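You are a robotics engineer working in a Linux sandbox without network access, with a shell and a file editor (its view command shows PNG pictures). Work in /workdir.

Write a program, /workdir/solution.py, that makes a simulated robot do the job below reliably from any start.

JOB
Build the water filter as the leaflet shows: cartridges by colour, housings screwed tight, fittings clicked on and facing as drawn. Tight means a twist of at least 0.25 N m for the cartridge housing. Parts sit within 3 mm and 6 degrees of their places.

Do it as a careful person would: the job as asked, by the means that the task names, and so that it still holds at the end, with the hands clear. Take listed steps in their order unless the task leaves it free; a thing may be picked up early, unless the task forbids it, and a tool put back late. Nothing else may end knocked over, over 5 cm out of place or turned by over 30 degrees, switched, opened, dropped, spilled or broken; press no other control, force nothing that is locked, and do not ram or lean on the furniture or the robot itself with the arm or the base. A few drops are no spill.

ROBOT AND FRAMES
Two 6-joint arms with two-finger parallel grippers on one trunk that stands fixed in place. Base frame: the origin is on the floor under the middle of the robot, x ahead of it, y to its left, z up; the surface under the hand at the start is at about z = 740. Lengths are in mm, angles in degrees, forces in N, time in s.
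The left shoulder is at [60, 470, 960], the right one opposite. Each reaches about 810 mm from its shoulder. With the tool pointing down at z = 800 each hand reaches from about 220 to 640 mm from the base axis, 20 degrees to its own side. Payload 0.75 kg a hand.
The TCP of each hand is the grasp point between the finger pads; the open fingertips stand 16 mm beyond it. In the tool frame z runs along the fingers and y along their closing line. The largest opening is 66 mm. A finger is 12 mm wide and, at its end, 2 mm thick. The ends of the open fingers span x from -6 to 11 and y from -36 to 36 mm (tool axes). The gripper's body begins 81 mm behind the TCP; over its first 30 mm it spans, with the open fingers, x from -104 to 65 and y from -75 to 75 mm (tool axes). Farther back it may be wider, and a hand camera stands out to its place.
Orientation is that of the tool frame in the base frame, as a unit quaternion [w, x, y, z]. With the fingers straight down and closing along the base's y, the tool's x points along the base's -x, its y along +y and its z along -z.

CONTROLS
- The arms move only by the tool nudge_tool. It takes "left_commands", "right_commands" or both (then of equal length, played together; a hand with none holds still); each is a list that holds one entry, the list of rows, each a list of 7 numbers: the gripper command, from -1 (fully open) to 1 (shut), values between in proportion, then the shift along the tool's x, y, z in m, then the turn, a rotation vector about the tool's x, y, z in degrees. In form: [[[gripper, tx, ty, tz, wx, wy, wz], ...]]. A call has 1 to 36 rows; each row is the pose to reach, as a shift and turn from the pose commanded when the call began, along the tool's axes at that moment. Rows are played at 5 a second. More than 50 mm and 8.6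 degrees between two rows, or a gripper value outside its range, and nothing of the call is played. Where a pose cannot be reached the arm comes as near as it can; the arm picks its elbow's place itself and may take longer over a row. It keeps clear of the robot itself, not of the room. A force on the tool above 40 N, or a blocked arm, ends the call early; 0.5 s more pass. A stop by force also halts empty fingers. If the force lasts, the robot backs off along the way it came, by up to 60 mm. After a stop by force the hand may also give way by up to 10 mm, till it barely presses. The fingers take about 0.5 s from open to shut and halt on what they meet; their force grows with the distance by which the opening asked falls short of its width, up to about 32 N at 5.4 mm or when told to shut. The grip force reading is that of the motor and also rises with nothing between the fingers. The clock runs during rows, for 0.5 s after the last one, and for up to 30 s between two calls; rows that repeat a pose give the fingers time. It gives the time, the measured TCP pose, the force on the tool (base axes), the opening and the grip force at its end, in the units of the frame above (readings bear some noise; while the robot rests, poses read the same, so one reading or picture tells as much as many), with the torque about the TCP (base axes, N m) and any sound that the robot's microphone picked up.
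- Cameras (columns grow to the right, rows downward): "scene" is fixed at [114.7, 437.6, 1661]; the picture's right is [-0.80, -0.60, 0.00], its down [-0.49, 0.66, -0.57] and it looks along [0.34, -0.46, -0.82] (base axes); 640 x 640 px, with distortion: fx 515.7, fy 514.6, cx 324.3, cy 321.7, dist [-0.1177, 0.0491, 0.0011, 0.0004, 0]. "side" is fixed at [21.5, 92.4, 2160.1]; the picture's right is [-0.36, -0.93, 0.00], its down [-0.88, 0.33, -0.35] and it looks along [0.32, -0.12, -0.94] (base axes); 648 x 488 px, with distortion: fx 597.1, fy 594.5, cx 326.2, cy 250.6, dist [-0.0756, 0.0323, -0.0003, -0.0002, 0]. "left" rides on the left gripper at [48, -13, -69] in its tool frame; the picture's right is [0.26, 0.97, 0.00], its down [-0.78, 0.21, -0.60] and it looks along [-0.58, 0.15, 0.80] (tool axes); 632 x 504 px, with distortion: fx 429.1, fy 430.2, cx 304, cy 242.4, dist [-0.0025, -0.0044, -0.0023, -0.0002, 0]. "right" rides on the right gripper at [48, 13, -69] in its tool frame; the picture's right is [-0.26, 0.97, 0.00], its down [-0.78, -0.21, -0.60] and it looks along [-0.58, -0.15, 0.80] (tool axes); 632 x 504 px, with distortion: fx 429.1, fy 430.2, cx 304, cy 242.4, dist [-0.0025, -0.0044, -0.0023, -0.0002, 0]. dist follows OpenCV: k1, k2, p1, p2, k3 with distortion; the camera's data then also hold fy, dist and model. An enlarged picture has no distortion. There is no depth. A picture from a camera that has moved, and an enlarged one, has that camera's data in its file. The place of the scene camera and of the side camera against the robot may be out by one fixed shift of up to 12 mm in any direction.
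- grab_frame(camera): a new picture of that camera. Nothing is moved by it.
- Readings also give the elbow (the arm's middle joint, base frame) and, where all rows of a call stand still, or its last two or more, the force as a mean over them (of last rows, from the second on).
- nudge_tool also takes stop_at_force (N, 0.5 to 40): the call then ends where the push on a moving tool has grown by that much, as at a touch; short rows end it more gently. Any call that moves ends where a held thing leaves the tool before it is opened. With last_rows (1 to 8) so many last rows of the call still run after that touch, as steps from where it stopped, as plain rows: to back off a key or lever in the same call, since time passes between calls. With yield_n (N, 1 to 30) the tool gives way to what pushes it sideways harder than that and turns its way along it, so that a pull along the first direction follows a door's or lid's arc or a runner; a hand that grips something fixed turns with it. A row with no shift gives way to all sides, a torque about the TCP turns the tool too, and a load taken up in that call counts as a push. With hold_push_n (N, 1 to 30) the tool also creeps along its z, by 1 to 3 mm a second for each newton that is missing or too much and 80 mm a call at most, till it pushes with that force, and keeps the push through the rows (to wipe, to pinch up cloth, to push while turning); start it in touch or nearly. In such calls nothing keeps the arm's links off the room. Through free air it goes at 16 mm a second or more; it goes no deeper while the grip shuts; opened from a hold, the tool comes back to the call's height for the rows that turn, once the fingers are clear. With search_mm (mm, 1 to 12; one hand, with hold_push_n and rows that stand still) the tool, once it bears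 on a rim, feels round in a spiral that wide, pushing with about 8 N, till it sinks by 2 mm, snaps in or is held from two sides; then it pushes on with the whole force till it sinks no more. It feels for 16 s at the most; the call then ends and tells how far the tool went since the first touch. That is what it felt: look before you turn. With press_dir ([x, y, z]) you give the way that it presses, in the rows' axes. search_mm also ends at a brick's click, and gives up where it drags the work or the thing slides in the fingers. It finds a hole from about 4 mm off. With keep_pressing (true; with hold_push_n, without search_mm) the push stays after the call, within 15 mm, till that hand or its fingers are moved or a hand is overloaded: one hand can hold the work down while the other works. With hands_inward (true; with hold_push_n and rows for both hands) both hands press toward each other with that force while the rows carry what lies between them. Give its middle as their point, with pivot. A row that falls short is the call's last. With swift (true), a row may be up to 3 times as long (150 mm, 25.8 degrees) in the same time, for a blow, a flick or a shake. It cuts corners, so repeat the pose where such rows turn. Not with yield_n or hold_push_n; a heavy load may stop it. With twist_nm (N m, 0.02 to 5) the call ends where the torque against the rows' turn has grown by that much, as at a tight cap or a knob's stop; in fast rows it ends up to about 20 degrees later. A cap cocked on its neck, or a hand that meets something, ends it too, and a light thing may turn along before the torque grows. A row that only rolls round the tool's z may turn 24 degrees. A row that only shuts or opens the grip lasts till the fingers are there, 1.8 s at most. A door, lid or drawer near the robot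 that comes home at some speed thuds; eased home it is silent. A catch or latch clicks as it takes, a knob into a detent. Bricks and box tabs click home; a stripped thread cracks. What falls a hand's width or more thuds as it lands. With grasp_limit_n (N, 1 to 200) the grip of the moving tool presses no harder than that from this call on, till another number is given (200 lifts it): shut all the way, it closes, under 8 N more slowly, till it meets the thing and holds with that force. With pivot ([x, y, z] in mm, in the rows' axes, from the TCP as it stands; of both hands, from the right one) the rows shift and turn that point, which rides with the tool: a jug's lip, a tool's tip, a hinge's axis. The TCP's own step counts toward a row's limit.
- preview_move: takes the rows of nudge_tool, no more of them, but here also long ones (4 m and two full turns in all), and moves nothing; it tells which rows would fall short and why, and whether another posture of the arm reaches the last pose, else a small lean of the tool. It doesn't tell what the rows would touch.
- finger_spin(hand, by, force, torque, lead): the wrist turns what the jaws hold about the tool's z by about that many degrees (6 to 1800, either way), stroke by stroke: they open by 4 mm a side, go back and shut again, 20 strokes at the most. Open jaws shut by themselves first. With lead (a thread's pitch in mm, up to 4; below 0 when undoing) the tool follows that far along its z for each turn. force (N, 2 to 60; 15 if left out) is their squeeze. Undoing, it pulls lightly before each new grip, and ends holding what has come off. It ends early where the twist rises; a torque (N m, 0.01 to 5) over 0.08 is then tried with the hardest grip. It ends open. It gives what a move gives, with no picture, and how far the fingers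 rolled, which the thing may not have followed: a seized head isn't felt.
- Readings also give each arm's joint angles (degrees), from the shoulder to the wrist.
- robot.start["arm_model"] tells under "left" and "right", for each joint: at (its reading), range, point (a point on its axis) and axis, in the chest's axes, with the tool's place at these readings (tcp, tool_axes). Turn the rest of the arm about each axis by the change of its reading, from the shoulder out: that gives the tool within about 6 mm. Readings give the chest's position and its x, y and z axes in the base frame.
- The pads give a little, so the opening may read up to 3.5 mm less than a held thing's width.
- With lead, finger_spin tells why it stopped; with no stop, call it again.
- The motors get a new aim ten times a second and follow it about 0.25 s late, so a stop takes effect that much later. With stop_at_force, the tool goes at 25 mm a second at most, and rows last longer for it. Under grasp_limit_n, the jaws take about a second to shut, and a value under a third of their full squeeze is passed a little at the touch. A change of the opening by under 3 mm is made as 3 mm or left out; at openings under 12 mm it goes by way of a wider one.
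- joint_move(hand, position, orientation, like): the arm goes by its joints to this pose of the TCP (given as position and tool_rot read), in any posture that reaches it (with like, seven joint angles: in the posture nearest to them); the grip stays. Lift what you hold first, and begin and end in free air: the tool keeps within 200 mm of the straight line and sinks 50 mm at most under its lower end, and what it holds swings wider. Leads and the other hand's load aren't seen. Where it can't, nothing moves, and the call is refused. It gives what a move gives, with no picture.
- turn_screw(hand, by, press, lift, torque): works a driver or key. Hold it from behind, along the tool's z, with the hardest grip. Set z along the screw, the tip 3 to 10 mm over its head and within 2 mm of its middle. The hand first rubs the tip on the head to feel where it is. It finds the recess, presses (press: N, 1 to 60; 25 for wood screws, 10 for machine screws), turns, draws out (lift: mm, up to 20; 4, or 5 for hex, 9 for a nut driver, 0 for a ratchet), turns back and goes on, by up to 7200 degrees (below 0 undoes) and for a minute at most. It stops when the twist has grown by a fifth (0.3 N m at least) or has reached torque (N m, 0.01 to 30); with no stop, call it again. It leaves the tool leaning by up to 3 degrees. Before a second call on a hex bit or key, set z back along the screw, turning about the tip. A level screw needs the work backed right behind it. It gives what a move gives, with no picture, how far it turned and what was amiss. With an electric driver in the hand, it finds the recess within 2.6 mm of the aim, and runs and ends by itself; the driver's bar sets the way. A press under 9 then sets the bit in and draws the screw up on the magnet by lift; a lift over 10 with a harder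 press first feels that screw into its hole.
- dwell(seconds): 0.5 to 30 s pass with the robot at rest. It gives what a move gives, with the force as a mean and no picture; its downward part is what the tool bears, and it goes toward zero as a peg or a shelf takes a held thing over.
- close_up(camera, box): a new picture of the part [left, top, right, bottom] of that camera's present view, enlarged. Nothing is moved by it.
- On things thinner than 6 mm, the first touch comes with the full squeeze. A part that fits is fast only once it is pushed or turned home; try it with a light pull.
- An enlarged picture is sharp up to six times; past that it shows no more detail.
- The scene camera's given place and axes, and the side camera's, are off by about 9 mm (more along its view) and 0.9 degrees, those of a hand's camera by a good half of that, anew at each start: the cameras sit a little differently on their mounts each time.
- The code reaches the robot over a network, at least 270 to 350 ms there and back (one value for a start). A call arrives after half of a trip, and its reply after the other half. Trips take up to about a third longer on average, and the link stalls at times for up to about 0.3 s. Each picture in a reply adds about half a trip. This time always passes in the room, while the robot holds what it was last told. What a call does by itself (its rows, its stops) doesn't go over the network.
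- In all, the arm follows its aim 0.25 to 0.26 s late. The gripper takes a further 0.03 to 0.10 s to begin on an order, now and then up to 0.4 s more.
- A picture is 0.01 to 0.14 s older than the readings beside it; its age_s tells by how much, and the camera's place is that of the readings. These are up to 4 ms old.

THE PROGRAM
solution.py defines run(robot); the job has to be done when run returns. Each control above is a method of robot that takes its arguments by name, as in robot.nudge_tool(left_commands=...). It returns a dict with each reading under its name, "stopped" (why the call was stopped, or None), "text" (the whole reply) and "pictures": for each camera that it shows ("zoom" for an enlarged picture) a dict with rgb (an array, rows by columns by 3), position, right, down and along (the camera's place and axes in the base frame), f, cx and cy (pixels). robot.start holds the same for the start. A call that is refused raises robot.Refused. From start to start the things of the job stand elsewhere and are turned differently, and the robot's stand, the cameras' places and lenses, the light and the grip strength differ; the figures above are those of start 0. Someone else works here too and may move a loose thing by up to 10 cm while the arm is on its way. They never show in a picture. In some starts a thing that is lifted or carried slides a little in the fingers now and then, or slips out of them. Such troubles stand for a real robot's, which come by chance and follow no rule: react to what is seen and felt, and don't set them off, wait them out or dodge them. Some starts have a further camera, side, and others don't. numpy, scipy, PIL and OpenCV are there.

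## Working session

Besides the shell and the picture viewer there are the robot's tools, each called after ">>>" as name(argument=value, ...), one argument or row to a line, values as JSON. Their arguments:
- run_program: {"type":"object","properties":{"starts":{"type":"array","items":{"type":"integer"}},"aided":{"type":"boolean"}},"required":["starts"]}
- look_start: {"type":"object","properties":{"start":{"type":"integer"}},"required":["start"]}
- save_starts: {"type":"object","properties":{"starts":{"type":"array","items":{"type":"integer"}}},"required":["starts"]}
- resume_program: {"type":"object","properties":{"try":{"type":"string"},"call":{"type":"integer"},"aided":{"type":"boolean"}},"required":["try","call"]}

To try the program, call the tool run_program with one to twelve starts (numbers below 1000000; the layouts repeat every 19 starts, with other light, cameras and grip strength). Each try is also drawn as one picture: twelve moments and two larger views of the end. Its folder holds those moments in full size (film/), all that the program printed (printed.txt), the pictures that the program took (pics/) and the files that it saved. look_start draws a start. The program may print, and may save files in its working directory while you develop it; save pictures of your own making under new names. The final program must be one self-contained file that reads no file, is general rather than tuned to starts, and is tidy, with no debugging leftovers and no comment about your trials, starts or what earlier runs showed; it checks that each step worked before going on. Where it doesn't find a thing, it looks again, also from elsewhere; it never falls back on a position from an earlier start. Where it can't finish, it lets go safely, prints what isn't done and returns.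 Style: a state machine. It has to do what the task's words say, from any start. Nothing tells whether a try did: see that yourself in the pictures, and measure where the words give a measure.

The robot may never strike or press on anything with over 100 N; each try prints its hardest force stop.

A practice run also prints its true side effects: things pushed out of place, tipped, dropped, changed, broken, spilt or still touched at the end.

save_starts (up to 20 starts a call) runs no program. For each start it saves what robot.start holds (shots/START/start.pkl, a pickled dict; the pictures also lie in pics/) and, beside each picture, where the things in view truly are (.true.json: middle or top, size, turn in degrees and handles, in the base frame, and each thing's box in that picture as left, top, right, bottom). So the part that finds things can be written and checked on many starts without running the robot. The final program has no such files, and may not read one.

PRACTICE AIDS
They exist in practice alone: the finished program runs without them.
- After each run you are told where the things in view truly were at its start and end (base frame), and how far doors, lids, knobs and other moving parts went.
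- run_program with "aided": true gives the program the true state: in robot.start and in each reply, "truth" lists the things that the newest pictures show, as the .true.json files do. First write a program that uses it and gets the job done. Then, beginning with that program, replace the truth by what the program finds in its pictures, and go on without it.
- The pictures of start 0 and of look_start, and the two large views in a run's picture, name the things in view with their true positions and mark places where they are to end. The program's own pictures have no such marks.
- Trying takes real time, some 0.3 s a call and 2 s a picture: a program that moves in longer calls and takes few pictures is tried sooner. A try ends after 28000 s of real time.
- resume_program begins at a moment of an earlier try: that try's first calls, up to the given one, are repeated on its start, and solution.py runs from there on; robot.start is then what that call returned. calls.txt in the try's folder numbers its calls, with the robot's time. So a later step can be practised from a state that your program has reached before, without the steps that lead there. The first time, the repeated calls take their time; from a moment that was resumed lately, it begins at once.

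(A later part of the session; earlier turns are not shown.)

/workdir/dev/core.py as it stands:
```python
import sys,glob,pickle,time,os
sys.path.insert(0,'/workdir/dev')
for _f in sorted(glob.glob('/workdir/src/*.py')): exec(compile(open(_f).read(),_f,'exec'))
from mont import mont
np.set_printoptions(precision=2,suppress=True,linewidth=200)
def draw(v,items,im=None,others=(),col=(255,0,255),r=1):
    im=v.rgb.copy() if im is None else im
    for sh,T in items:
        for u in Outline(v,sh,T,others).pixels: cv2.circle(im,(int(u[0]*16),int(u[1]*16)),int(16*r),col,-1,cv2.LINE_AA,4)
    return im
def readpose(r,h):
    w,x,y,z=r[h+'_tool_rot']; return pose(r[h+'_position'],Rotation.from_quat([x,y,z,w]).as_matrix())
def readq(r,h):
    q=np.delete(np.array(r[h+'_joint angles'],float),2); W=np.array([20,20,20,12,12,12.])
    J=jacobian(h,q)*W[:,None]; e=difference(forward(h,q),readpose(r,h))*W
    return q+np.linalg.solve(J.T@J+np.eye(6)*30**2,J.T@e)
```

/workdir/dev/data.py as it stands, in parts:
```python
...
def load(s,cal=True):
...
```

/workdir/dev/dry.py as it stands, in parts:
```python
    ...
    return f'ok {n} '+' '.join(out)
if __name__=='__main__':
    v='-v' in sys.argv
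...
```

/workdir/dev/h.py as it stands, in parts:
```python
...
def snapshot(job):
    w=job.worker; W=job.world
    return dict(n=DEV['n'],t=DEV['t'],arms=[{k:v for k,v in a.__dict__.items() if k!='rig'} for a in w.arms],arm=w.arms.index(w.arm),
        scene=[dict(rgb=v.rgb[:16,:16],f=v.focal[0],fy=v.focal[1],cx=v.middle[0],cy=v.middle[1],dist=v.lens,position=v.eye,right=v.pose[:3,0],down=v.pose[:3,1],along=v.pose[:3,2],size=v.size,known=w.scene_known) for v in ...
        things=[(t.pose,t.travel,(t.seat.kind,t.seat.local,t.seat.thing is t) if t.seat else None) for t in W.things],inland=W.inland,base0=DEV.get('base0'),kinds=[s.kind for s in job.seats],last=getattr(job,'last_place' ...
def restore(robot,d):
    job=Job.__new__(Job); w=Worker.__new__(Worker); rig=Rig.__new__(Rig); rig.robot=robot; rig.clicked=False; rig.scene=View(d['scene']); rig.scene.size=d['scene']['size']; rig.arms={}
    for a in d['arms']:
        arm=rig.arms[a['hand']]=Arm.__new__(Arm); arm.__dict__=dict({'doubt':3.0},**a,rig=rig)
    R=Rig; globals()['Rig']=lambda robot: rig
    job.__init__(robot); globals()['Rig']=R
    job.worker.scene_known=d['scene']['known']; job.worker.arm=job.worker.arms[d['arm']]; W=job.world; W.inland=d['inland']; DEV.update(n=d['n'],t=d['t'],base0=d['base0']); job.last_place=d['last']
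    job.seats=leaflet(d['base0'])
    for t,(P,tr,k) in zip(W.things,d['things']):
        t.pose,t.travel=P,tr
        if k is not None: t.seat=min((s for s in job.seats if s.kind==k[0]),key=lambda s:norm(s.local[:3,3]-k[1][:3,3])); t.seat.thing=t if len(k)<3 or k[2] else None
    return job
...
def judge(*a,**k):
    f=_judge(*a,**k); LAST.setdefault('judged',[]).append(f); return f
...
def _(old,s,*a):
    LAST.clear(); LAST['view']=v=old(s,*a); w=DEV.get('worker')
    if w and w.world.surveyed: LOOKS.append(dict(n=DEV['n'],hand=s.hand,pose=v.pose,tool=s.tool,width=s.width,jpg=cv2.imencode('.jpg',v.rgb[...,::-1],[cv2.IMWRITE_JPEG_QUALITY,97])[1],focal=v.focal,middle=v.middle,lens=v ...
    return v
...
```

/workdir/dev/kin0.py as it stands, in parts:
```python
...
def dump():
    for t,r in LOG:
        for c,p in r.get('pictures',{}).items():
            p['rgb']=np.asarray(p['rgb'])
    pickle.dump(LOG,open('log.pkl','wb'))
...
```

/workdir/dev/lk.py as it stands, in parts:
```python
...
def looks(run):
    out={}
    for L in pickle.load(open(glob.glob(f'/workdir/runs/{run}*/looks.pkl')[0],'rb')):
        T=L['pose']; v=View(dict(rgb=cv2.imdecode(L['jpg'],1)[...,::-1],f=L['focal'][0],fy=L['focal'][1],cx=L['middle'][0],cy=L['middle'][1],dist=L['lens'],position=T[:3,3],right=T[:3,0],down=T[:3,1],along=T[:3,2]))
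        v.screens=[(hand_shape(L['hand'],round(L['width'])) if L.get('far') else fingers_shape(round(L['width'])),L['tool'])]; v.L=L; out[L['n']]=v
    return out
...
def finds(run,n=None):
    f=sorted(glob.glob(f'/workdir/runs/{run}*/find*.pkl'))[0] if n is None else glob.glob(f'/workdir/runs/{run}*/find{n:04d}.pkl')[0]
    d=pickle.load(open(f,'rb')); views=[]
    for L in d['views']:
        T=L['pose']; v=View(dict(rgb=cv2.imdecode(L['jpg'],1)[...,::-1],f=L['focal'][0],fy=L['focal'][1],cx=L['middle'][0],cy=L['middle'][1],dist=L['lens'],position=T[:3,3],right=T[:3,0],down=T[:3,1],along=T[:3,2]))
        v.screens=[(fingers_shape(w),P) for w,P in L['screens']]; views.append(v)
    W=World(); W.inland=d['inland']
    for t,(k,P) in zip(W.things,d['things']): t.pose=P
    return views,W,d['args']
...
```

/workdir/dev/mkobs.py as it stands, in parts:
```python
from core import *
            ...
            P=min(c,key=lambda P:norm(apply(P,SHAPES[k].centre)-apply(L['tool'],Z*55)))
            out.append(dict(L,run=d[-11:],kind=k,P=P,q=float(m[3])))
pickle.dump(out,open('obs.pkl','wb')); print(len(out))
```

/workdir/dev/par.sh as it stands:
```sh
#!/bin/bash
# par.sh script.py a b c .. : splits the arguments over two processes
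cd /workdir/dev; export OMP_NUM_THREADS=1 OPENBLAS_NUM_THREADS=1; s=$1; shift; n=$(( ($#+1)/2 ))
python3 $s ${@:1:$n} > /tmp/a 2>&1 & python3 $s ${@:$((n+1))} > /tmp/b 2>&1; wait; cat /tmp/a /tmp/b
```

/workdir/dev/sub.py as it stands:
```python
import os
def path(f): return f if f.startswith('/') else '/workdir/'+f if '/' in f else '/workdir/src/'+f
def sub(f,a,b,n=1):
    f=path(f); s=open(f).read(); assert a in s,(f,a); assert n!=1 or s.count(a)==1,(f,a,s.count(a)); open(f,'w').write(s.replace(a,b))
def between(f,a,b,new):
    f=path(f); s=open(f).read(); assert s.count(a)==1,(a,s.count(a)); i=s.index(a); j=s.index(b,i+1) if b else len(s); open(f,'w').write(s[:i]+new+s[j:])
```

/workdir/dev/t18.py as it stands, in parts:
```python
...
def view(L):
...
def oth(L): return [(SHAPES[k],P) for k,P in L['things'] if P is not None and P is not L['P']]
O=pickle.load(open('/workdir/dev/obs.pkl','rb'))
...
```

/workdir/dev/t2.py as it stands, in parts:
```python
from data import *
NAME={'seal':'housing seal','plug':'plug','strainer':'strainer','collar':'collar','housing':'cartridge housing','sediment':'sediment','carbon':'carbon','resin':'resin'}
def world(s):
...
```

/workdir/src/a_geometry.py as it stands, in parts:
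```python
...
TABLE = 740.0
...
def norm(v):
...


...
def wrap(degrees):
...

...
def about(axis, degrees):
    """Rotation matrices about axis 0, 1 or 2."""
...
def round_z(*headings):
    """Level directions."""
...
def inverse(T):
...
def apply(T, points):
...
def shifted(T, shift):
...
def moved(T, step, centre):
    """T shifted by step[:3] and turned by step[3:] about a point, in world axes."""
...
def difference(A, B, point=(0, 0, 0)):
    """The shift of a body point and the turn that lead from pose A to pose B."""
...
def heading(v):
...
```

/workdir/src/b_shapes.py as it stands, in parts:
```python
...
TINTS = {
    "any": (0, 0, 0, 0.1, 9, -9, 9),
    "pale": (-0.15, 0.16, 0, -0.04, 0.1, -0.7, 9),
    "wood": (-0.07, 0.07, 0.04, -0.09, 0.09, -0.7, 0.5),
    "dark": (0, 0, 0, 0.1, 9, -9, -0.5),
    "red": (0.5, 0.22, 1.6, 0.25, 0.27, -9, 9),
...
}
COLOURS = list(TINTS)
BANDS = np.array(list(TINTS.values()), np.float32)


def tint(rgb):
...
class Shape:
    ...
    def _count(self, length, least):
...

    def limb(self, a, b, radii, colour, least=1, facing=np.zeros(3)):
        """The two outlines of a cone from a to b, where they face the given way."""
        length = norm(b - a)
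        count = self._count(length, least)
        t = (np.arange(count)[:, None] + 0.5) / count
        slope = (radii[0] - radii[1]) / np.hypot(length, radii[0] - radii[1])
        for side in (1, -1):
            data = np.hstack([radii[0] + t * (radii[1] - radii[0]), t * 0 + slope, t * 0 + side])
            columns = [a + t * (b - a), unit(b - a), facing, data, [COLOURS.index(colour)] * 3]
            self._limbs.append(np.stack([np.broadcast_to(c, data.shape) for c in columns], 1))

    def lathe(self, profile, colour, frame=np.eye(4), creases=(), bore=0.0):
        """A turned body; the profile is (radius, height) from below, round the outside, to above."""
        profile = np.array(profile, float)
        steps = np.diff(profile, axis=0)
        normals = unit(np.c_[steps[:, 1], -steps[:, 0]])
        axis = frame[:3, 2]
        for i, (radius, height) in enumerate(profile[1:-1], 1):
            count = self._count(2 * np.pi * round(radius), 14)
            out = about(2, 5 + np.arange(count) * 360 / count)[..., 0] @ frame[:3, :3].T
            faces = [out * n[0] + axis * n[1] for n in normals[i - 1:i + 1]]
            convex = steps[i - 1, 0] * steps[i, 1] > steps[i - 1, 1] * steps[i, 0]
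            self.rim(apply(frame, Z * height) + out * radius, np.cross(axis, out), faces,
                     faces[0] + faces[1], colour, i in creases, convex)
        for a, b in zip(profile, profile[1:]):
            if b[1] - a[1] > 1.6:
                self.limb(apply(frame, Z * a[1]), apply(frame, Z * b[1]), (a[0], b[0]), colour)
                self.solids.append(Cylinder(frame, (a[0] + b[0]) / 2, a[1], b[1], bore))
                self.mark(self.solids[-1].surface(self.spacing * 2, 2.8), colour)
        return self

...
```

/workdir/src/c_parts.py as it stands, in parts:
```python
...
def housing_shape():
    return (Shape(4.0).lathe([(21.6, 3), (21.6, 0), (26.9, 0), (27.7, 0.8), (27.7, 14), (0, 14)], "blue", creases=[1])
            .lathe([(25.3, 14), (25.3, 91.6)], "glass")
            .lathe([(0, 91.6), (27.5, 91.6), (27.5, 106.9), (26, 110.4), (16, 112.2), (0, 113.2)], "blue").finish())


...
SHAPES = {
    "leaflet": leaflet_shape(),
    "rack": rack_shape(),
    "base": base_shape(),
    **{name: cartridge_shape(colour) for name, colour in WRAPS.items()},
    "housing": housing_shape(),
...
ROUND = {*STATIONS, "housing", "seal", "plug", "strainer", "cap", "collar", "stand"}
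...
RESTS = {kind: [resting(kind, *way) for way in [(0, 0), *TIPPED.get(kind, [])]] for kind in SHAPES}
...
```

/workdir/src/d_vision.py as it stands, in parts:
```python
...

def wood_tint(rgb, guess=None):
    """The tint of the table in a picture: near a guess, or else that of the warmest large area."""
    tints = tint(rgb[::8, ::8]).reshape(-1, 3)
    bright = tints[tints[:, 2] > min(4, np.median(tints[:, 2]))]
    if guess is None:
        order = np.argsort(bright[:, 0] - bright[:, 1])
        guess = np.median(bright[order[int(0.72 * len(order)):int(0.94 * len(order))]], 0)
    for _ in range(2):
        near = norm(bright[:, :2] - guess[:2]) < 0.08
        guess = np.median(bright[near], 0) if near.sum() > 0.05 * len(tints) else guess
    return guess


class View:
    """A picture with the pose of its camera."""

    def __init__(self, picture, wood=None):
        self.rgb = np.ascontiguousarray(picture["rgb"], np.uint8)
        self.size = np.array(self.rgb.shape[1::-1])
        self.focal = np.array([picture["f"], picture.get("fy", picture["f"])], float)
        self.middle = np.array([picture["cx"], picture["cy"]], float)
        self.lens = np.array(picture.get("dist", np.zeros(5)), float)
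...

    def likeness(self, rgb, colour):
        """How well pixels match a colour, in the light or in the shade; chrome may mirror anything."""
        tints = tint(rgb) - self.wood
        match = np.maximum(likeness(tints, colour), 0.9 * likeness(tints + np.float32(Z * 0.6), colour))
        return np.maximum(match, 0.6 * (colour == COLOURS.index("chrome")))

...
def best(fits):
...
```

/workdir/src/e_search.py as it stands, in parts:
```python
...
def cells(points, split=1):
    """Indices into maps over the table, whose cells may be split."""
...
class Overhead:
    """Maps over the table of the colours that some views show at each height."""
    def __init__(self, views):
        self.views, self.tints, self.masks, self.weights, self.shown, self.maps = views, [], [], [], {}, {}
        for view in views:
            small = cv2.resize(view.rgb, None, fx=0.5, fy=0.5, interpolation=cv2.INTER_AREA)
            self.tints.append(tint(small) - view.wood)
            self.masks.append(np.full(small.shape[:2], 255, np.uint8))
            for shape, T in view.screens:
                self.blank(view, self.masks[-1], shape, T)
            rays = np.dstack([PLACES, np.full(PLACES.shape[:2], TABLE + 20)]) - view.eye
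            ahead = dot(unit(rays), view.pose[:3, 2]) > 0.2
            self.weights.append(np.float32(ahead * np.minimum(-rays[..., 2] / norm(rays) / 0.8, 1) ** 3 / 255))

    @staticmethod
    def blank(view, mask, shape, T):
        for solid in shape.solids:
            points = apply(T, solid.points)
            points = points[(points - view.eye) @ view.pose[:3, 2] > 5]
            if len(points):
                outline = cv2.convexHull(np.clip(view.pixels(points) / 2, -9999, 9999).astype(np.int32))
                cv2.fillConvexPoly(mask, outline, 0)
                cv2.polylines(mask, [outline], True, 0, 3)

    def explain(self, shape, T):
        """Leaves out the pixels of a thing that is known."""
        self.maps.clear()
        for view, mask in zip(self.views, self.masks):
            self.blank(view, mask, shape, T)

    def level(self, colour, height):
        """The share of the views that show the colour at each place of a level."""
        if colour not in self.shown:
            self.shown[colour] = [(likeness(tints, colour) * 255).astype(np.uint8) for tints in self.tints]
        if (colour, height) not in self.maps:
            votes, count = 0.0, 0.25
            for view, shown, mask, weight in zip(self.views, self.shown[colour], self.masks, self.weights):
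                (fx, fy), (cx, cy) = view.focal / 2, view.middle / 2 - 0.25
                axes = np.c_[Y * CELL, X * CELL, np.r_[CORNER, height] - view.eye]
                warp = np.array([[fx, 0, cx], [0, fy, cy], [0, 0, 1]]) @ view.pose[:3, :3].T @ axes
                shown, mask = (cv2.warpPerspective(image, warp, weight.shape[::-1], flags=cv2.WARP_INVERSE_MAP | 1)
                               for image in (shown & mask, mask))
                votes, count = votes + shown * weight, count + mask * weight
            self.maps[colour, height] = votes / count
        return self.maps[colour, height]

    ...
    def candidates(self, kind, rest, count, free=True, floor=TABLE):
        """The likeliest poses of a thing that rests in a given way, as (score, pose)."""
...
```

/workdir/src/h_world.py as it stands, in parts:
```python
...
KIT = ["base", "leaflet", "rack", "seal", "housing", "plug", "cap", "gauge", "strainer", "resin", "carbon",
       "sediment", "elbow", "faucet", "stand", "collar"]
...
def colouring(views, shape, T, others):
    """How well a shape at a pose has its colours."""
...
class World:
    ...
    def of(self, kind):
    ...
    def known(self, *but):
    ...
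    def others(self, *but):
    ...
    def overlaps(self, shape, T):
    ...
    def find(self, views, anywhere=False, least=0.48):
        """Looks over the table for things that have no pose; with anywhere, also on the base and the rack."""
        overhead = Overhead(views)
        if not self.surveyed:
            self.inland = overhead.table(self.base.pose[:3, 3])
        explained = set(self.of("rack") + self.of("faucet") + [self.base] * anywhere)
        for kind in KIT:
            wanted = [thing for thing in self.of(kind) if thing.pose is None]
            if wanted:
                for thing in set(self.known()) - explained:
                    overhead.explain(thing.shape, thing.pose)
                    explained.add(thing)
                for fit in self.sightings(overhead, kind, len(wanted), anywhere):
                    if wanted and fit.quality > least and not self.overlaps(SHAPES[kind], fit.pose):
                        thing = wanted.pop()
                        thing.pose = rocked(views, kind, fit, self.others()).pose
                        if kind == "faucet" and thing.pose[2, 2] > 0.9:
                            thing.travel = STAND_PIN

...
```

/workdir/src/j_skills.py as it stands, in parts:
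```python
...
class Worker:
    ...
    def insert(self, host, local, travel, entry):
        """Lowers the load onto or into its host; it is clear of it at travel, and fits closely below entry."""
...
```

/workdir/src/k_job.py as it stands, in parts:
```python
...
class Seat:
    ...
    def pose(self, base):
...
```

View /workdir/v/a.jpg

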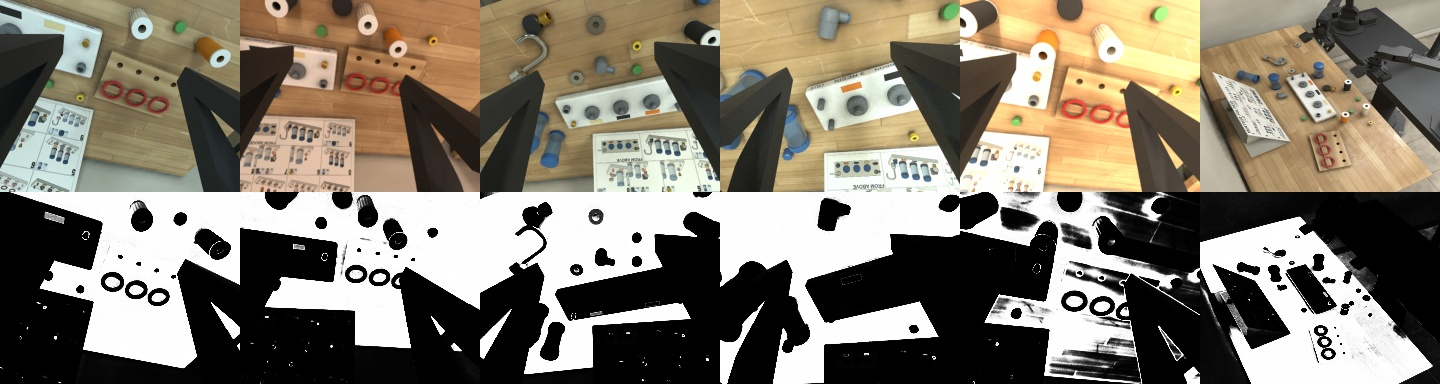

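```bash
cd /workdir/dev; cat > t27.py <<'EOF'
from lk import *
seen={}
for d in sorted(glob.glob('/workdir/shots/*/pics')+glob.glob('/workdir/runs/*/pics')):
    s=int(d.split('/')[-2].split('start')[-1])
    if s in seen or not os.path.exists(d+'/000_left.png'): continue
    r=[]
    for c in ('left','right','scene'):
        im=cv2.imread(f'{d}/000_{c}.png')[...,::-1]; r.append(((im[...,0]>250).mean(),(im[...,2]>250).mean(),np.percentile(im[...,0],60)))
    seen[s]=np.array(r)
for s in sorted(seen,key=lambda s:-seen[s][:,0].max())[:12]: print(s,seen[s].round(2).tolist())
print(len(seen),sorted((int(seen[s][:2,2].min()),s) for s in seen)[:6])
EOF
python3 t27.py
```

```text
16 [[0.57, 0.1, 254.0], [0.0, 0.0, 152.0], [0.0, 0.0, 178.0]]
12 [[0.32, 0.07, 241.0], [0.07, 0.01, 171.0], [0.05, 0.0, 193.0]]
18 [[0.3, 0.12, 242.0], [0.06, 0.0, 184.0], [0.0, 0.0, 167.0]]
0 [[0.0, 0.0, 187.0], [0.08, 0.0, 183.0], [0.19, 0.02, 220.0]]
38 [[0.17, 0.08, 226.0], [0.01, 0.0, 172.0], [0.08, 0.0, 210.0]]
36 [[0.07, 0.0, 209.0], [0.14, 0.04, 213.0], [0.0, 0.0, 159.0]]
25 [[0.03, 0.0, 213.0], [0.0, 0.0, 144.0], [0.14, 0.02, 218.0]]
32 [[0.01, 0.0, 186.0], [0.12, 0.01, 225.0], [0.0, 0.0, 196.0]]
30 [[0.12, 0.05, 206.0], [0.11, 0.02, 189.0], [0.02, 0.0, 186.0]]
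6 [[0.12, 0.02, 222.0], [0.05, 0.0, 180.0], [0.05, 0.0, 198.0]]
7 [[0.11, 0.01, 215.0], [0.07, 0.0, 176.0], [0.03, 0.0, 193.0]]
21 [[0.09, 0.01, 198.0], [0.11, 0.04, 207.0], [0.03, 0.0, 189.0]]
42 [(136, 19), (136, 26), (137, 1), (142, 33), (143, 37), (144, 25)]
```

```bash
cd /workdir/dev; cat /tmp/d1.txt /tmp/d2.txt | grep "044_start22\|044_start39\|043_start46\|043_start24"; cat > /tmp/e3.py <<'EOF'
import sys; sys.path.insert(0,'/workdir/dev')
from sub import *
between('d_vision.py','def wood_tint','class View:','''def wood_tint(rgb, guess=None):
    """The tint of the table in a picture: near a guess, or else that of the warmest large area."""
    pixels = rgb[::8, ::8].reshape(-1, 3)
    tints = tint(pixels)
    lit = tints[:, 2] > min(4, np.median(tints[:, 2]))
    if guess is None:
        order = np.argsort(tints[lit, 0] - tints[lit, 1])
        guess = np.median(tints[lit][order[int(0.72 * len(order)):int(0.94 * len(order))]], 0)
    for _ in range(2):
        near = lit & (pixels[:, 0] < BURNT) & (norm(tints[:, :2] - guess[:2]) < 0.08)
        guess = np.median(tints[near], 0) if near.mean() > 0.05 else guess
    return guess


''')
sub('b_shapes.py','COLOURS = list(TINTS)\n','COLOURS = list(TINTS)\nBURNT = 247\n')
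sub('d_vision.py','''    def likeness(self, rgb, colour):
        """How well pixels match a colour, in the light or in the shade; chrome may mirror anything."""
        tints = tint(rgb) - self.wood
''','''    def tints(self, rgb):
        """The tints of pixels; an overexposed one is taken to lie between wood and white."""
        u, v, level = np.moveaxis(tint(rgb) - self.wood, -1, 0)
        v = np.where(rgb[..., 1] > BURNT, np.minimum(v, 0.3), v)
        return np.stack([np.where(rgb[..., 0] > BURNT, np.maximum(u, np.minimum(-0.7 * v, 0)), u), v, level], -1)

    def likeness(self, rgb, colour):
        """How well pixels match a colour, in the light or in the shade; chrome may mirror anything."""
        tints = self.tints(rgb)
''')
sub('e_search.py','self.tints.append(tint(small) - view.wood)','self.tints.append(view.tints(small))')
sub('e_search.py','''            self.shown[colour] = [(likeness(tints, colour) * 255).astype(np.uint8) for tints in self.tints]
''','''            self.shown[colour] = [np.uint8(self.sign_of(tints, colour) * 255) for tints in self.tints]
''')
sub('e_search.py','''    def explain(self, shape, T):
''','''    @staticmethod
    def sign_of(tints, colour):
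        """How far tints speak for a colour; for chrome, all that is not wood does a little."""
        match = likeness(tints, colour)
        return (match + 1 - likeness(tints, COLOURS.index("wood"))) / 2 if COLOURS[colour] == "chrome" else match

    def explain(self, shape, T):
''')
sub('h_world.py','explained = set(self.of("rack") + self.of("faucet") + [self.base] * anywhere)','explained = set(self.of("rack") + [self.base] * anywhere)')
sub('c_parts.py','''            .lathe([(25.3, 14), (25.3, 91.6)], "glass")
''','''            .lathe([(27.7, 14), (25.3, 14), (25.3, 15)], "blue", creases=[1]).lathe([(25.3, 14), (25.3, 91.6)], "glass")
            .lathe([(25.3, 90.6), (25.3, 91.6), (27.5, 91.6)], "blue", creases=[1])
''')
sub('b_shapes.py','''                     faces[0] + faces[1], colour, i in creases, convex)''','''                     faces[0] + faces[1] if convex else axis * normals[i - 1:i + 1, 1].sum(), colour, i in creases, convex)''')
sub('dev/h.py',"focal=v.focal,","wood=v.wood,focal=v.focal,",0)
sub('dev/lk.py',"right=T[:3,0],down=T[:3,1],along=T[:3,2]))","right=T[:3,0],down=T[:3,1],along=T[:3,2]),L.get('wood'))",0)
sub('dev/lk.py',"    for L in d['views']:\n","    for L in d['views']:\n        L.setdefault('wood',wood_tint(cv2.imread(f\"{os.path.dirname(f)}/pics/000_{L['hand']}.png\")[...,::-1]))\n")
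sub('dev/h.py',"rig.scene.size=d['scene']['size'];","rig.scene.size=d['scene']['size']; rig.scene.wood=d['scene'].get('wood',np.float32([.23,-.37,5]));")
sub('dev/h.py',"size=v.size,known","size=v.size,wood=v.wood,known")
sub('dev/h.py',"dict({'doubt':3.0},**a,rig=rig)","{'doubt':3.0,'wood':np.float32([.23,-.37,5]),**a,'rig':rig}")
EOF
python3 /tmp/e3.py; sed -i "s/out.append(dict(L,run=d\[-11:\]/out.append(dict(L,wood=L.get('wood',wood_tint(cv2.imread(f\"{d}\/pics\/000_{L['hand']}.png\")[...,::-1]) if os.path.exists(f'{d}\/pics\/000_left.png') else None),run=d[-11:]/" mkobs.py; python3 mkobs.py; OMP_NUM_THREADS=1 python3 t18.py
```

```text
044_start22 3 DEAD there is no way to move the cap stroke10 hous5 stroke10 hous>10 elbo>11 elbo>6 gaug>6 fauc>11[] (97s)
044_start39 1 ok 26 seal>6 elbo>16 plug>4 elbo>6 gaug>9 gaug>5 fauc>9 (76s)
043_start46 8 ok 23 elbo>13 stroke10 hous5 elbo>6 gaug>6 fauc>9 (80s)
043_start24 5 MISSING ['plug'] (0s)
324
042_start33 404 q0.64 s1.00 c0.94 flip q0.36 c0.92 [ 0.4 -0.4 -0.1 -0.   0.2 -0. ]
042_start33 522 q0.62 s0.69 c0.93 flip q0.47 c0.89 [-0.8  0.5 -1.7  0.5  1.2  0.7]
042_start33 540 q0.70 s0.68 c0.92 flip q0.55 c0.91 [ 2.3  0.3 -0.1 -0.8 -0.   0.1]
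042_start33 544 q0.63 s1.00 c0.87 flip q0.37 c0.83 [3.7 2.9 4.3 1.8 0.  1. ]
042_start33 547 q0.67 s1.00 c0.87 flip q0.35 c0.84 [-0.1 -0.7 -0.2 -0.   0.  -0.1]
042_start34 595 q0.63 s0.79 c0.94 flip q0.48 c0.92 [-0.3 -3.3 -4.2 -1.1  0.7 -0.6]
043_start24 682 q0.53 s1.00 c0.90 flip q0.35 c0.87 [ 0.2 -0.1 -0.8 -0.8  1.5 -0.4]
043_start34 602 q0.67 s0.80 c0.93 flip q0.57 c0.94 [-1.1 -3.8 -3.  -1.5  1.  -0.7]
043_start37 435 q0.60 s1.00 c0.91 flip q0.39 c0.90 [-0.4  0.6 -1.1 -0.5  1.4  0.5]
043_start37 539 q0.63 s0.78 c0.91 flip q0.57 c0.93 [ 0.1 -0.2 -0.3  0.   0.  -0. ]
043_start46 488 q0.67 s1.00 c0.87 flip q0.47 c0.89 [ 0.6 -0.2 -0.7 -0.5 -0.1 -0.3]
043_start46 597 q0.60 s0.84 c0.91 flip q0.51 c0.92 [-2.8  1.7 -1.5  0.3  0.8  0.6]
044_start19 436 q0.57 s0.81 c0.89 flip q0.52 c0.89 [-3.2 -1.7 -0.2  0.1  0.2  0.3]
044_start19 454 q0.53 s0.82 c0.88 flip q0.53 c0.88 [-2.4  2.4 -1.2  0.3  0.5  0.7]
044_start19 563 q0.51 s0.82 c0.86 flip q0.40 c0.85 [-1.9  3.9 -0.5  0.8  0.4  0.3]
044_start21 285 q0.68 s0.83 c0.89 flip q0.57 c0.89 [-0.3 -0.1 -0.3 -0.   0.   0.1]
044_start21 416 q0.69 s0.79 c0.90 flip q0.66 c0.91 [ 0.  -0.2  0.1 -0.  -0.1 -0.1]
044_start21 525 q0.51 s0.54 c0.93 flip q0.49 c0.94 [ 0.5  3.2 -3.9  1.6 -0.3  0.3]
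044_start21 538 q0.54 s0.54 c0.92 flip q0.54 c0.93 [ 7.4  1.8 -4.6  2.2 -1.3  0.8]
044_start21 542 q0.48 s0.88 c0.92 flip q0.54 c0.95 [-1.7 -4.   2.1 -1.   0.6  0.7]
044_start22 280 q0.53 s0.82 c0.86 flip q0.41 c0.85 [-0.5 -0.3  0.2  0.7  1.7 -0.2]
044_start22 391 q0.62 s0.82 c0.92 flip q0.65 c0.92 [-2.   0.8  1.2  0.2  0.3  0.1]
044_start22 511 q0.64 s0.57 c0.93 flip q0.63 c0.93 [-2.5  4.3  1.5  0.4  0.1 -0.1]
044_start22 527 q0.58 s0.52 c0.91 flip q0.65 c0.90 [-5.5  2.1 -1.8  0.3 -0.   0.2]
044_start22 531 q0.49 s0.89 c0.84 flip q0.60 c0.86 [ 0.8 -7.8  2.2 -0.6 -0.   0.1]
044_start39 478 q0.64 s0.80 c0.93 flip q0.57 c0.94 [ 1.  -0.7 -0.8  0.  -0.1 -0.2]
044_start39 591 q0.66 s0.82 c0.94 flip q0.43 c0.85 [ 1.3  6.6 -2.9  1.7 -0.1  0.5]
044_start39 594 q0.65 s0.80 c0.94 flip q0.43 c0.83 [-0.1 -1.4  0.4 -0.2  0.   0.1]
```

View /workdir/v/a.jpg

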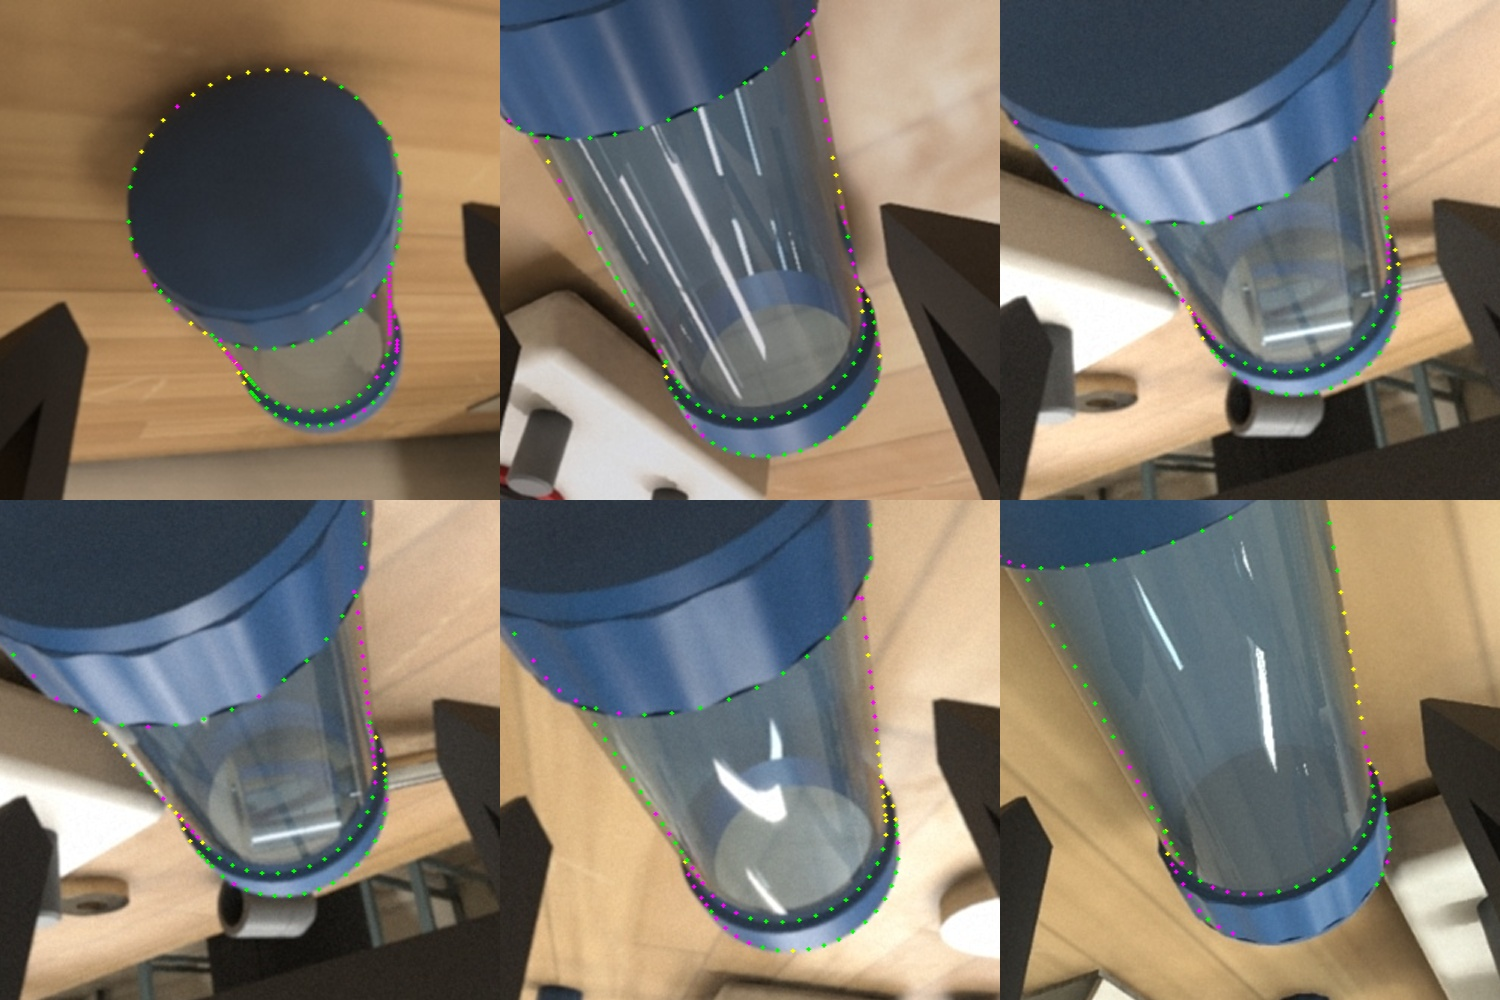

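```bash
cd /workdir/dev; cat > /tmp/e4.py <<'EOF'
import sys; sys.path.insert(0,'/workdir/dev')
from sub import *
sub('b_shapes.py','''        """The two outlines of a cone from a to b, where they face the given way."""
        length = norm(b - a)
        count = self._count(length, least)
''','''        """The two outlines of a cone from a to b, where they face the given way; those of glass count for little."""
        length = norm(b - a)
        count = self._count(length / (4 if colour == "glass" else 1), 1)
''')
sub('b_shapes.py','def limb(self, a, b, radii, colour, least=1, facing','def limb(self, a, b, radii, colour, facing')
EOF
python3 /tmp/e4.py; export OMP_NUM_THREADS=1; python3 t18.py | awk '{printf "%s %s/%s  ", $2,$3,$7} NR%6==0{print ""}'; echo; cat > t28.py <<'EOF'
from t18 import *
R={}
for L in O[::1]:
    v=view(L); k=L['kind']; sh=SHAPES[k]; o=oth(L); P=L['P']; turns=(0,) if k in ROUND and abs(P[2,2])>.99 else range(-30,31,6)
    if L['q']<.25: continue
    f=best([judge([v],k,P,o),judge([v],k,P,o,25,turns)]); c=colouring([v],sh,f.pose,o); a=[]
    for d in round_z(0,120,240):
        g=judge([v],k,shifted(P,d*(sh.size+45)),o,25,turns)
        if g.seen>.3 and norm(difference(f.pose,g.pose,sh.centre)[:3])>15: a.append((g.quality,colouring([v],sh,g.pose,o)))
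    R.setdefault(k,[]).append((f.quality,c,*max(a,key=sum,default=(0,0))))
for k,r in R.items():
    r=np.array(r); print(k,len(r),'there',r[np.argsort(r[:,0])[:3],:2].round(2).tolist(),'minc',r[:,1].min().round(2),'absent',r[np.argsort(-r[:,2])[:3],2:].round(2).tolist())
EOF
python3 t28.py
```

```text
404 q0.75/q0.40  522 q0.64/q0.45  540 q0.67/q0.51  544 q0.53/q0.34  547 q0.71/q0.33  595 q0.74/q0.60  
682 q0.59/q0.36  602 q0.70/q0.60  435 q0.63/q0.36  539 q0.75/q0.69  488 q0.70/q0.48  597 q0.69/q0.63  
436 q0.64/q0.58  454 q0.62/q0.56  563 q0.64/q0.58  285 q0.78/q0.63  416 q0.77/q0.70  525 q0.61/q0.61  
538 q0.65/q0.60  542 q0.66/q0.44  280 q0.53/q0.43  391 q0.68/q0.66  511 q0.68/q0.73  527 q0.66/q0.74  
531 q0.52/q0.63  478 q0.78/q0.66  591 q0.63/q0.56  594 q0.66/q0.52  
seal 56 there [[0.44, 0.6], [0.63, 0.97], [0.74, 0.98]] minc 0.6 absent [[0.26, 0.59], [0.19, 0.37], [0.17, 0.29]]
resin 14 there [[0.58, 0.3], [0.58, 0.28], [0.58, 0.3]] minc 0.28 absent [[0.73, 0.0], [0.62, 0.0], [0.19, 0.04]]
carbon 10 there [[0.6, 0.36], [0.66, 0.37], [0.7, 0.56]] minc 0.36 absent [[0.29, 0.14], [0.18, 0.04], [0.12, 0.14]]
sediment 10 there [[0.73, 0.79], [0.74, 0.51], [0.78, 0.87]] minc 0.5 absent [[0.31, 0.57], [0.28, 0.38], [0.28, 0.7]]
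plug 40 there [[0.61, 0.59], [0.66, 0.73], [0.69, 0.98]] minc 0.59 absent [[0.25, 0.31], [0.2, 0.25], [0.2, 0.01]]
housing 40 there [[0.45, 0.92], [0.53, 0.68], [0.53, 0.86]] minc 0.68 absent [[0.71, 0.7], [0.42, 0.73], [0.36, 0.56]]
strainer 13 there [[0.72, 0.98], [0.73, 0.83], [0.78, 0.91]] minc 0.83 absent [[0.15, 0.13], [0.15, 0.54], [0.13, 0.42]]
elbow 39 there [[0.28, 0.67], [0.59, 0.88], [0.62, 0.69]] minc 0.65 absent [[0.39, 0.57], [0.36, 0.44], [0.36, 0.69]]
gauge 40 there [[0.49, 0.81], [0.52, 0.84], [0.52, 0.87]] minc 0.37 absent [[0.27, 0.12], [0.24, 0.23], [0.24, 0.37]]
collar 17 there [[0.67, 0.87], [0.68, 0.98], [0.7, 0.91]] minc 0.81 absent [[0.37, 0.85], [0.26, 0.6], [0.24, 0.59]]
faucet 14 there [[0.53, 0.92], [0.55, 0.8], [0.58, 0.83]] minc 0.79 absent [[0.27, 0.89], [0.23, 0.89], [0.13, 0.86]]
cap 20 there [[0.53, 0.89], [0.55, 0.82], [0.6, 0.82]] minc 0.79 absent [[0.27, 0.19], [0.24, 0.38], [0.22, 0.0]]
```

```bash
cd /workdir/dev; cat > t29.py <<'EOF'
"""finder regression on the survey views of runs"""
from lk import *
import json
NAME={'seal':'housing seal','plug':'plug','strainer':'strainer','collar':'collar','housing':'cartridge housing','sediment':'sediment','carbon':'carbon','resin':'resin'}
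def truth(s):
    seen={}
    for f in glob.glob(f'/workdir/shots/{s%19}/pics/*.true.json'):
        for t in json.load(open(f))['things']: seen[t['name']+str(int(t['centre'][0]))]=t
    return list(seen.values())
for run in sys.argv[1:]:
    s=int(run.split('start')[1]); views,W,args=finds(run); t0=time.time(); W.find(views); dt=time.time()-t0; tr=truth(s); tb=[t for t in tr if 'base' in t['name']][0]
    M=W.base.pose@inverse(pose([*tb['centre'][:2],TABLE],about(2,tb['yaw']))); txt=[]
    for t in W.things[1:]:
        if t.pose is None: txt.append(t.kind.upper()+' MISSING'); continue
        us=[u for u in tr if t.kind in NAME and NAME[t.kind] in u['name']]; f=judge(views,t.kind,t.pose,W.others(t)); x=''
        if us:
            u=min(us,key=lambda u:norm((t.centre-apply(M,u['centre']))[:2])); e=norm((t.centre-apply(M,u['centre']))[:2]); x+=f'e{e:.0f}'*int(e>3)
        if t.kind=='housing':
            c=t.centre; g=judge(views,'housing',moved(t.pose,np.r_[0,0,0,np.cross(t.pose[:3,2],Z if abs(t.pose[2,2])<.5 else X)*180],c),W.others(t),6,range(-6,7,3)); x+=f"f{g.quality*100:.0f}"+(f"y{wrap(heading(t.pose[:3,2])-u['yaw']):.0f}" if abs(t.pose[2,2])<.5 else '^' if t.pose[2,2]>0 else 'v')
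        if x or f.quality<.62 or t.kind in('faucet',): txt.append(f"{t.kind[:4]} {f.quality*100:.0f}{x}")
    print(s,s%19,f'{dt:.0f}s',', '.join(txt),flush=True); pickle.dump(([(t.pose,t.travel) for t in W.things],W.inland),open(f'/workdir/dev/w_{run}.pkl','wb'))
EOF
./par.sh t29.py 045_start{23,25,26,28,29,30,31,32,35,36} 044_start{19,21,22,39} 043_start{34,37,46,24}
```

```text
23 4 39s seal 88e136, seal 94e68, hous 87f62y89, hous 84f64y91, hous 78f58^, fauc 82
25 6 35s hous 68f59^, hous 77f54^, hous 89f67y1, fauc 79
26 7 37s hous 75f60y-0, hous 85f64y0, hous 85f59y-0, fauc 75, coll 53e5
28 9 39s hous 83e3f66y0, hous 78f55^, hous 79f58^, stra 89e3, sedi 72e3, fauc 74, STAND MISSING, coll 84e3
29 10 34s hous 78f63y0, hous 83f64y0, hous 77f56^, stra 61, fauc 80
30 11 39s hous 62e7f86y-180, hous 85f68y-0, hous 75f62^, fauc 82
31 12 34s seal 95e4, seal 97e3, hous 79e3f63y-1, hous 66f48^, hous 80f65y-1, plug 86e3, plug 92e3, fauc 74, coll 65e3
32 13 33s hous 78f61y0, hous 78e4f62y-0, hous 79f60^, resi 74e4, fauc 77
35 16 40s hous 82f65y-90, hous 82f56y91, hous 76f54^, fauc 75
36 17 41s hous 82f60y-0, hous 86f57y1, hous 79f64^, fauc 71
19 0 37s seal 95e69, seal 95e3, hous 81f64y-89, hous 81e3f62y0, hous 73f60^, plug 78e4, plug 95e75, fauc 76
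21 2 36s hous 81f61y-0, hous 81f62y1, hous 81f65y1, fauc 78
22 3 37s hous 79f68y0, hous 85f65y-0, hous 86f64y0, fauc 78
39 1 35s hous 85f62y-0, hous 75f59^, hous 86f59y-1, fauc 81
34 15 38s seal 94e3, hous 86f64y0, hous 77f65^, hous 82f62^, fauc 77
37 18 38s seal 90e137, seal 91e68, hous 79f62y0, hous 83f64y1, hous 77f59^, fauc 76
46 8 34s hous 77f64y-1, hous 75f59^, hous 86f61y-0, fauc 76
24 5 38s hous 80e4f58y-1, hous 74f59^, hous 81f61^, PLUG MISSING, plug 89e4, resi 73e4, sedi 76e4, fauc 79
```

```bash
cd /workdir/dev; cat > t23.py <<'EOF'
from lk import *
def dbg(run,kind,p,rest=0,n=8):
    views,W,args=finds(run); P,W.inland=pickle.load(open(f'w_{run}.pkl','rb'))
    for t,(T,tr) in zip(W.things,P): t.pose=T if KIT.index(t.kind)<KIT.index(kind) else None
    ov=Overhead(views)
    for t in W.known():
        if t.kind not in('rack',): ov.explain(t.shape,t.pose)
    print(run,kind)
    for r in range(len(RESTS[kind])):
        for sc,T in ov.candidates(kind,r,n,W.inland>20):
            c=apply(T,SHAPES[kind].centre)
            if sc>.1 and (r==rest or norm(c[:2]-p)<25): f=judge(views,kind,T,W.others()); print(r,round(sc,2),c.round(),heading(T[:3,2]).round(),f'q{f.quality:.2f} s{f.seen:.1f}',W.overlaps(SHAPES[kind],T),W.overlaps(SHAPES[kind],f.pose),'<--' if norm(c[:2]-p)<25 else '')
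    T=pose([*p,TABLE])@RESTS[kind][rest]; f=judge(views,kind,T,W.others(),12,range(0,360,10) if rest else (0,)); print('truth',f'q{f.quality:.2f} s{f.seen:.1f}',apply(f.pose,SHAPES[kind].centre),heading(f.pose[:3,2]),W.inland[cells(np.array(p))])
    return views,W
if __name__=='__main__':
    exec(sys.argv[1])
EOF
grep found ../runs/045_start28/log.txt | sed 's/\.0//g' | grep -o "('\(stand\|faucet\)[^)]*)"; grep "find " ../runs/043_start24/log.txt | head -2; grep found ../runs/043_start24/log.txt | sed 's/\.0//g' | grep -o "('\(plug\|rack\|base\)[^)]*)"; OMP_NUM_THREADS=1 python3 t23.py "dbg('045_start30','housing',(619,-208),1)"
```

```text
('faucet', [553, -426, 751])
('stand', [533, -397, 752])
 123   358   find [('plug', [317.0, 163.0, 748.0])]
 701  1724   find [('housing', [646.0, -573.0, 796.0])]
('base', [580, -168, 770])
('rack', [588, 207, 752])
('plug', None)
('plug', [415, 205, 750])
('plug', [485, -108, 750])
045_start30 housing
0 0.34 [ 632. -208.  796.] 0.0 q0.29 s3.9 False False <--
1 0.66 [ 680. -320.  768.] 5.0 q0.83 s4.0 False False 
1 0.66 [ 676. -320.  768.] -175.0 q0.64 s4.0 False False 
1 0.66 [ 616. -208.  768.] -110.0 q0.56 s3.8 False False <--
1 0.63 [ 612. -208.  768.] 80.0 q0.44 s4.0 False False <--
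1 0.47 [ 616. -280.  768.] 110.0 q0.36 s4.0 False False 
1 0.39 [ 632. -320.  768.] 180.0 q0.24 s4.0 False False 
1 0.36 [ 720. -320.  768.] 0.0 q0.21 s4.0 False False 
1 0.36 [ 620. -292.  768.] -65.0 q0.39 s4.0 False False 
2 0.29 [ 628. -216.  796.] 0.0 q0.28 s3.9 False False <--
truth q0.84 s4.0 [ 620.53 -209.15  767.21] 65.02117385017459 296.0
```

```bash
cd /workdir/dev; OMP_NUM_THREADS=1 python3 t23.py "
for run,k,p in (('045_start28','stand',(533,-397)),('043_start24','plug',(317,163))):
    views,W=dbg(run,k,p); p=np.array([*p,750.]); vs=sorted([v for v in views if v.inside(v.pixels(p),-10) and (p-v.eye)@v.pose[:3,2]>0],key=lambda v:-v.scale(p))[:6]; ims=[]
    for v in vs:
        u=v.pixels(p).astype(int); im=np.pad(draw(v,W.others(),r=.6),((120,120),(120,120),(0,0))); ims.append(im[u[1]+20:u[1]+220,u[0]+20:u[0]+220])
    globals().setdefault('rows',[]).append(np.hstack((ims+[np.zeros((200,200,3),np.uint8)]*6)[:6]))
cv2.imwrite('/workdir/v/a.jpg',np.vstack(rows)[...,::-1])"
```

```text
045_start28 stand
0 0.51 [ 552. -408.  752.] 0.0 q0.31 s2.7 False False <--
0 0.41 [ 524. -408.  752.] 0.0 q0.33 s3.3 False False <--
0 0.33 [ 552. -384.  752.] 0.0 q0.27 s3.5 False False <--
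0 0.27 [ 524. -384.  752.] 0.0 q0.27 s3.4 False False <--
0 0.25 [ 532. -300.  752.] 0.0 q0.19 s4.0 False False 
0 0.23 [ 392. -508.  752.] 0.0 q0.24 s4.0 False False 
0 0.21 [ 516. -272.  752.] 0.0 q0.21 s3.8 False False 
0 0.2 [ 356. -496.  752.] 0.0 q0.23 s3.7 False False 
truth q0.73 s3.1 [ 533.5  -396.73  752.31] -117.84962852930255 276.0
043_start24 plug
0 0.88 [ 484. -108.  749.] 0.0 q0.89 s4.0 False False 
0 0.84 [416. 204. 749.] 0.0 q0.89 s3.3 False False 
0 0.65 [316. 164. 749.] 0.0 q0.45 s4.0 False False <--
0 0.3 [ 496. -108.  749.] 0.0 q0.28 s4.0 False False 
0 0.27 [484. -96. 749.] 0.0 q0.27 s4.0 False False 
0 0.26 [416. 216. 749.] 0.0 q0.90 s2.7 False False 
0 0.21 [428. 200. 749.] 0.0 q0.19 s3.7 False False 
0 0.16 [316. 176. 749.] 0.0 q0.24 s4.0 False False <--
2 0.53 [316. 160. 749.] 0.0 q0.38 s4.0 False False <--
2 0.36 [316. 172. 749.] 0.0 q0.39 s4.0 False False <--
truth q0.44 s4.0 [316.52 162.34 749.65] -77.88627922602451 52.0
```

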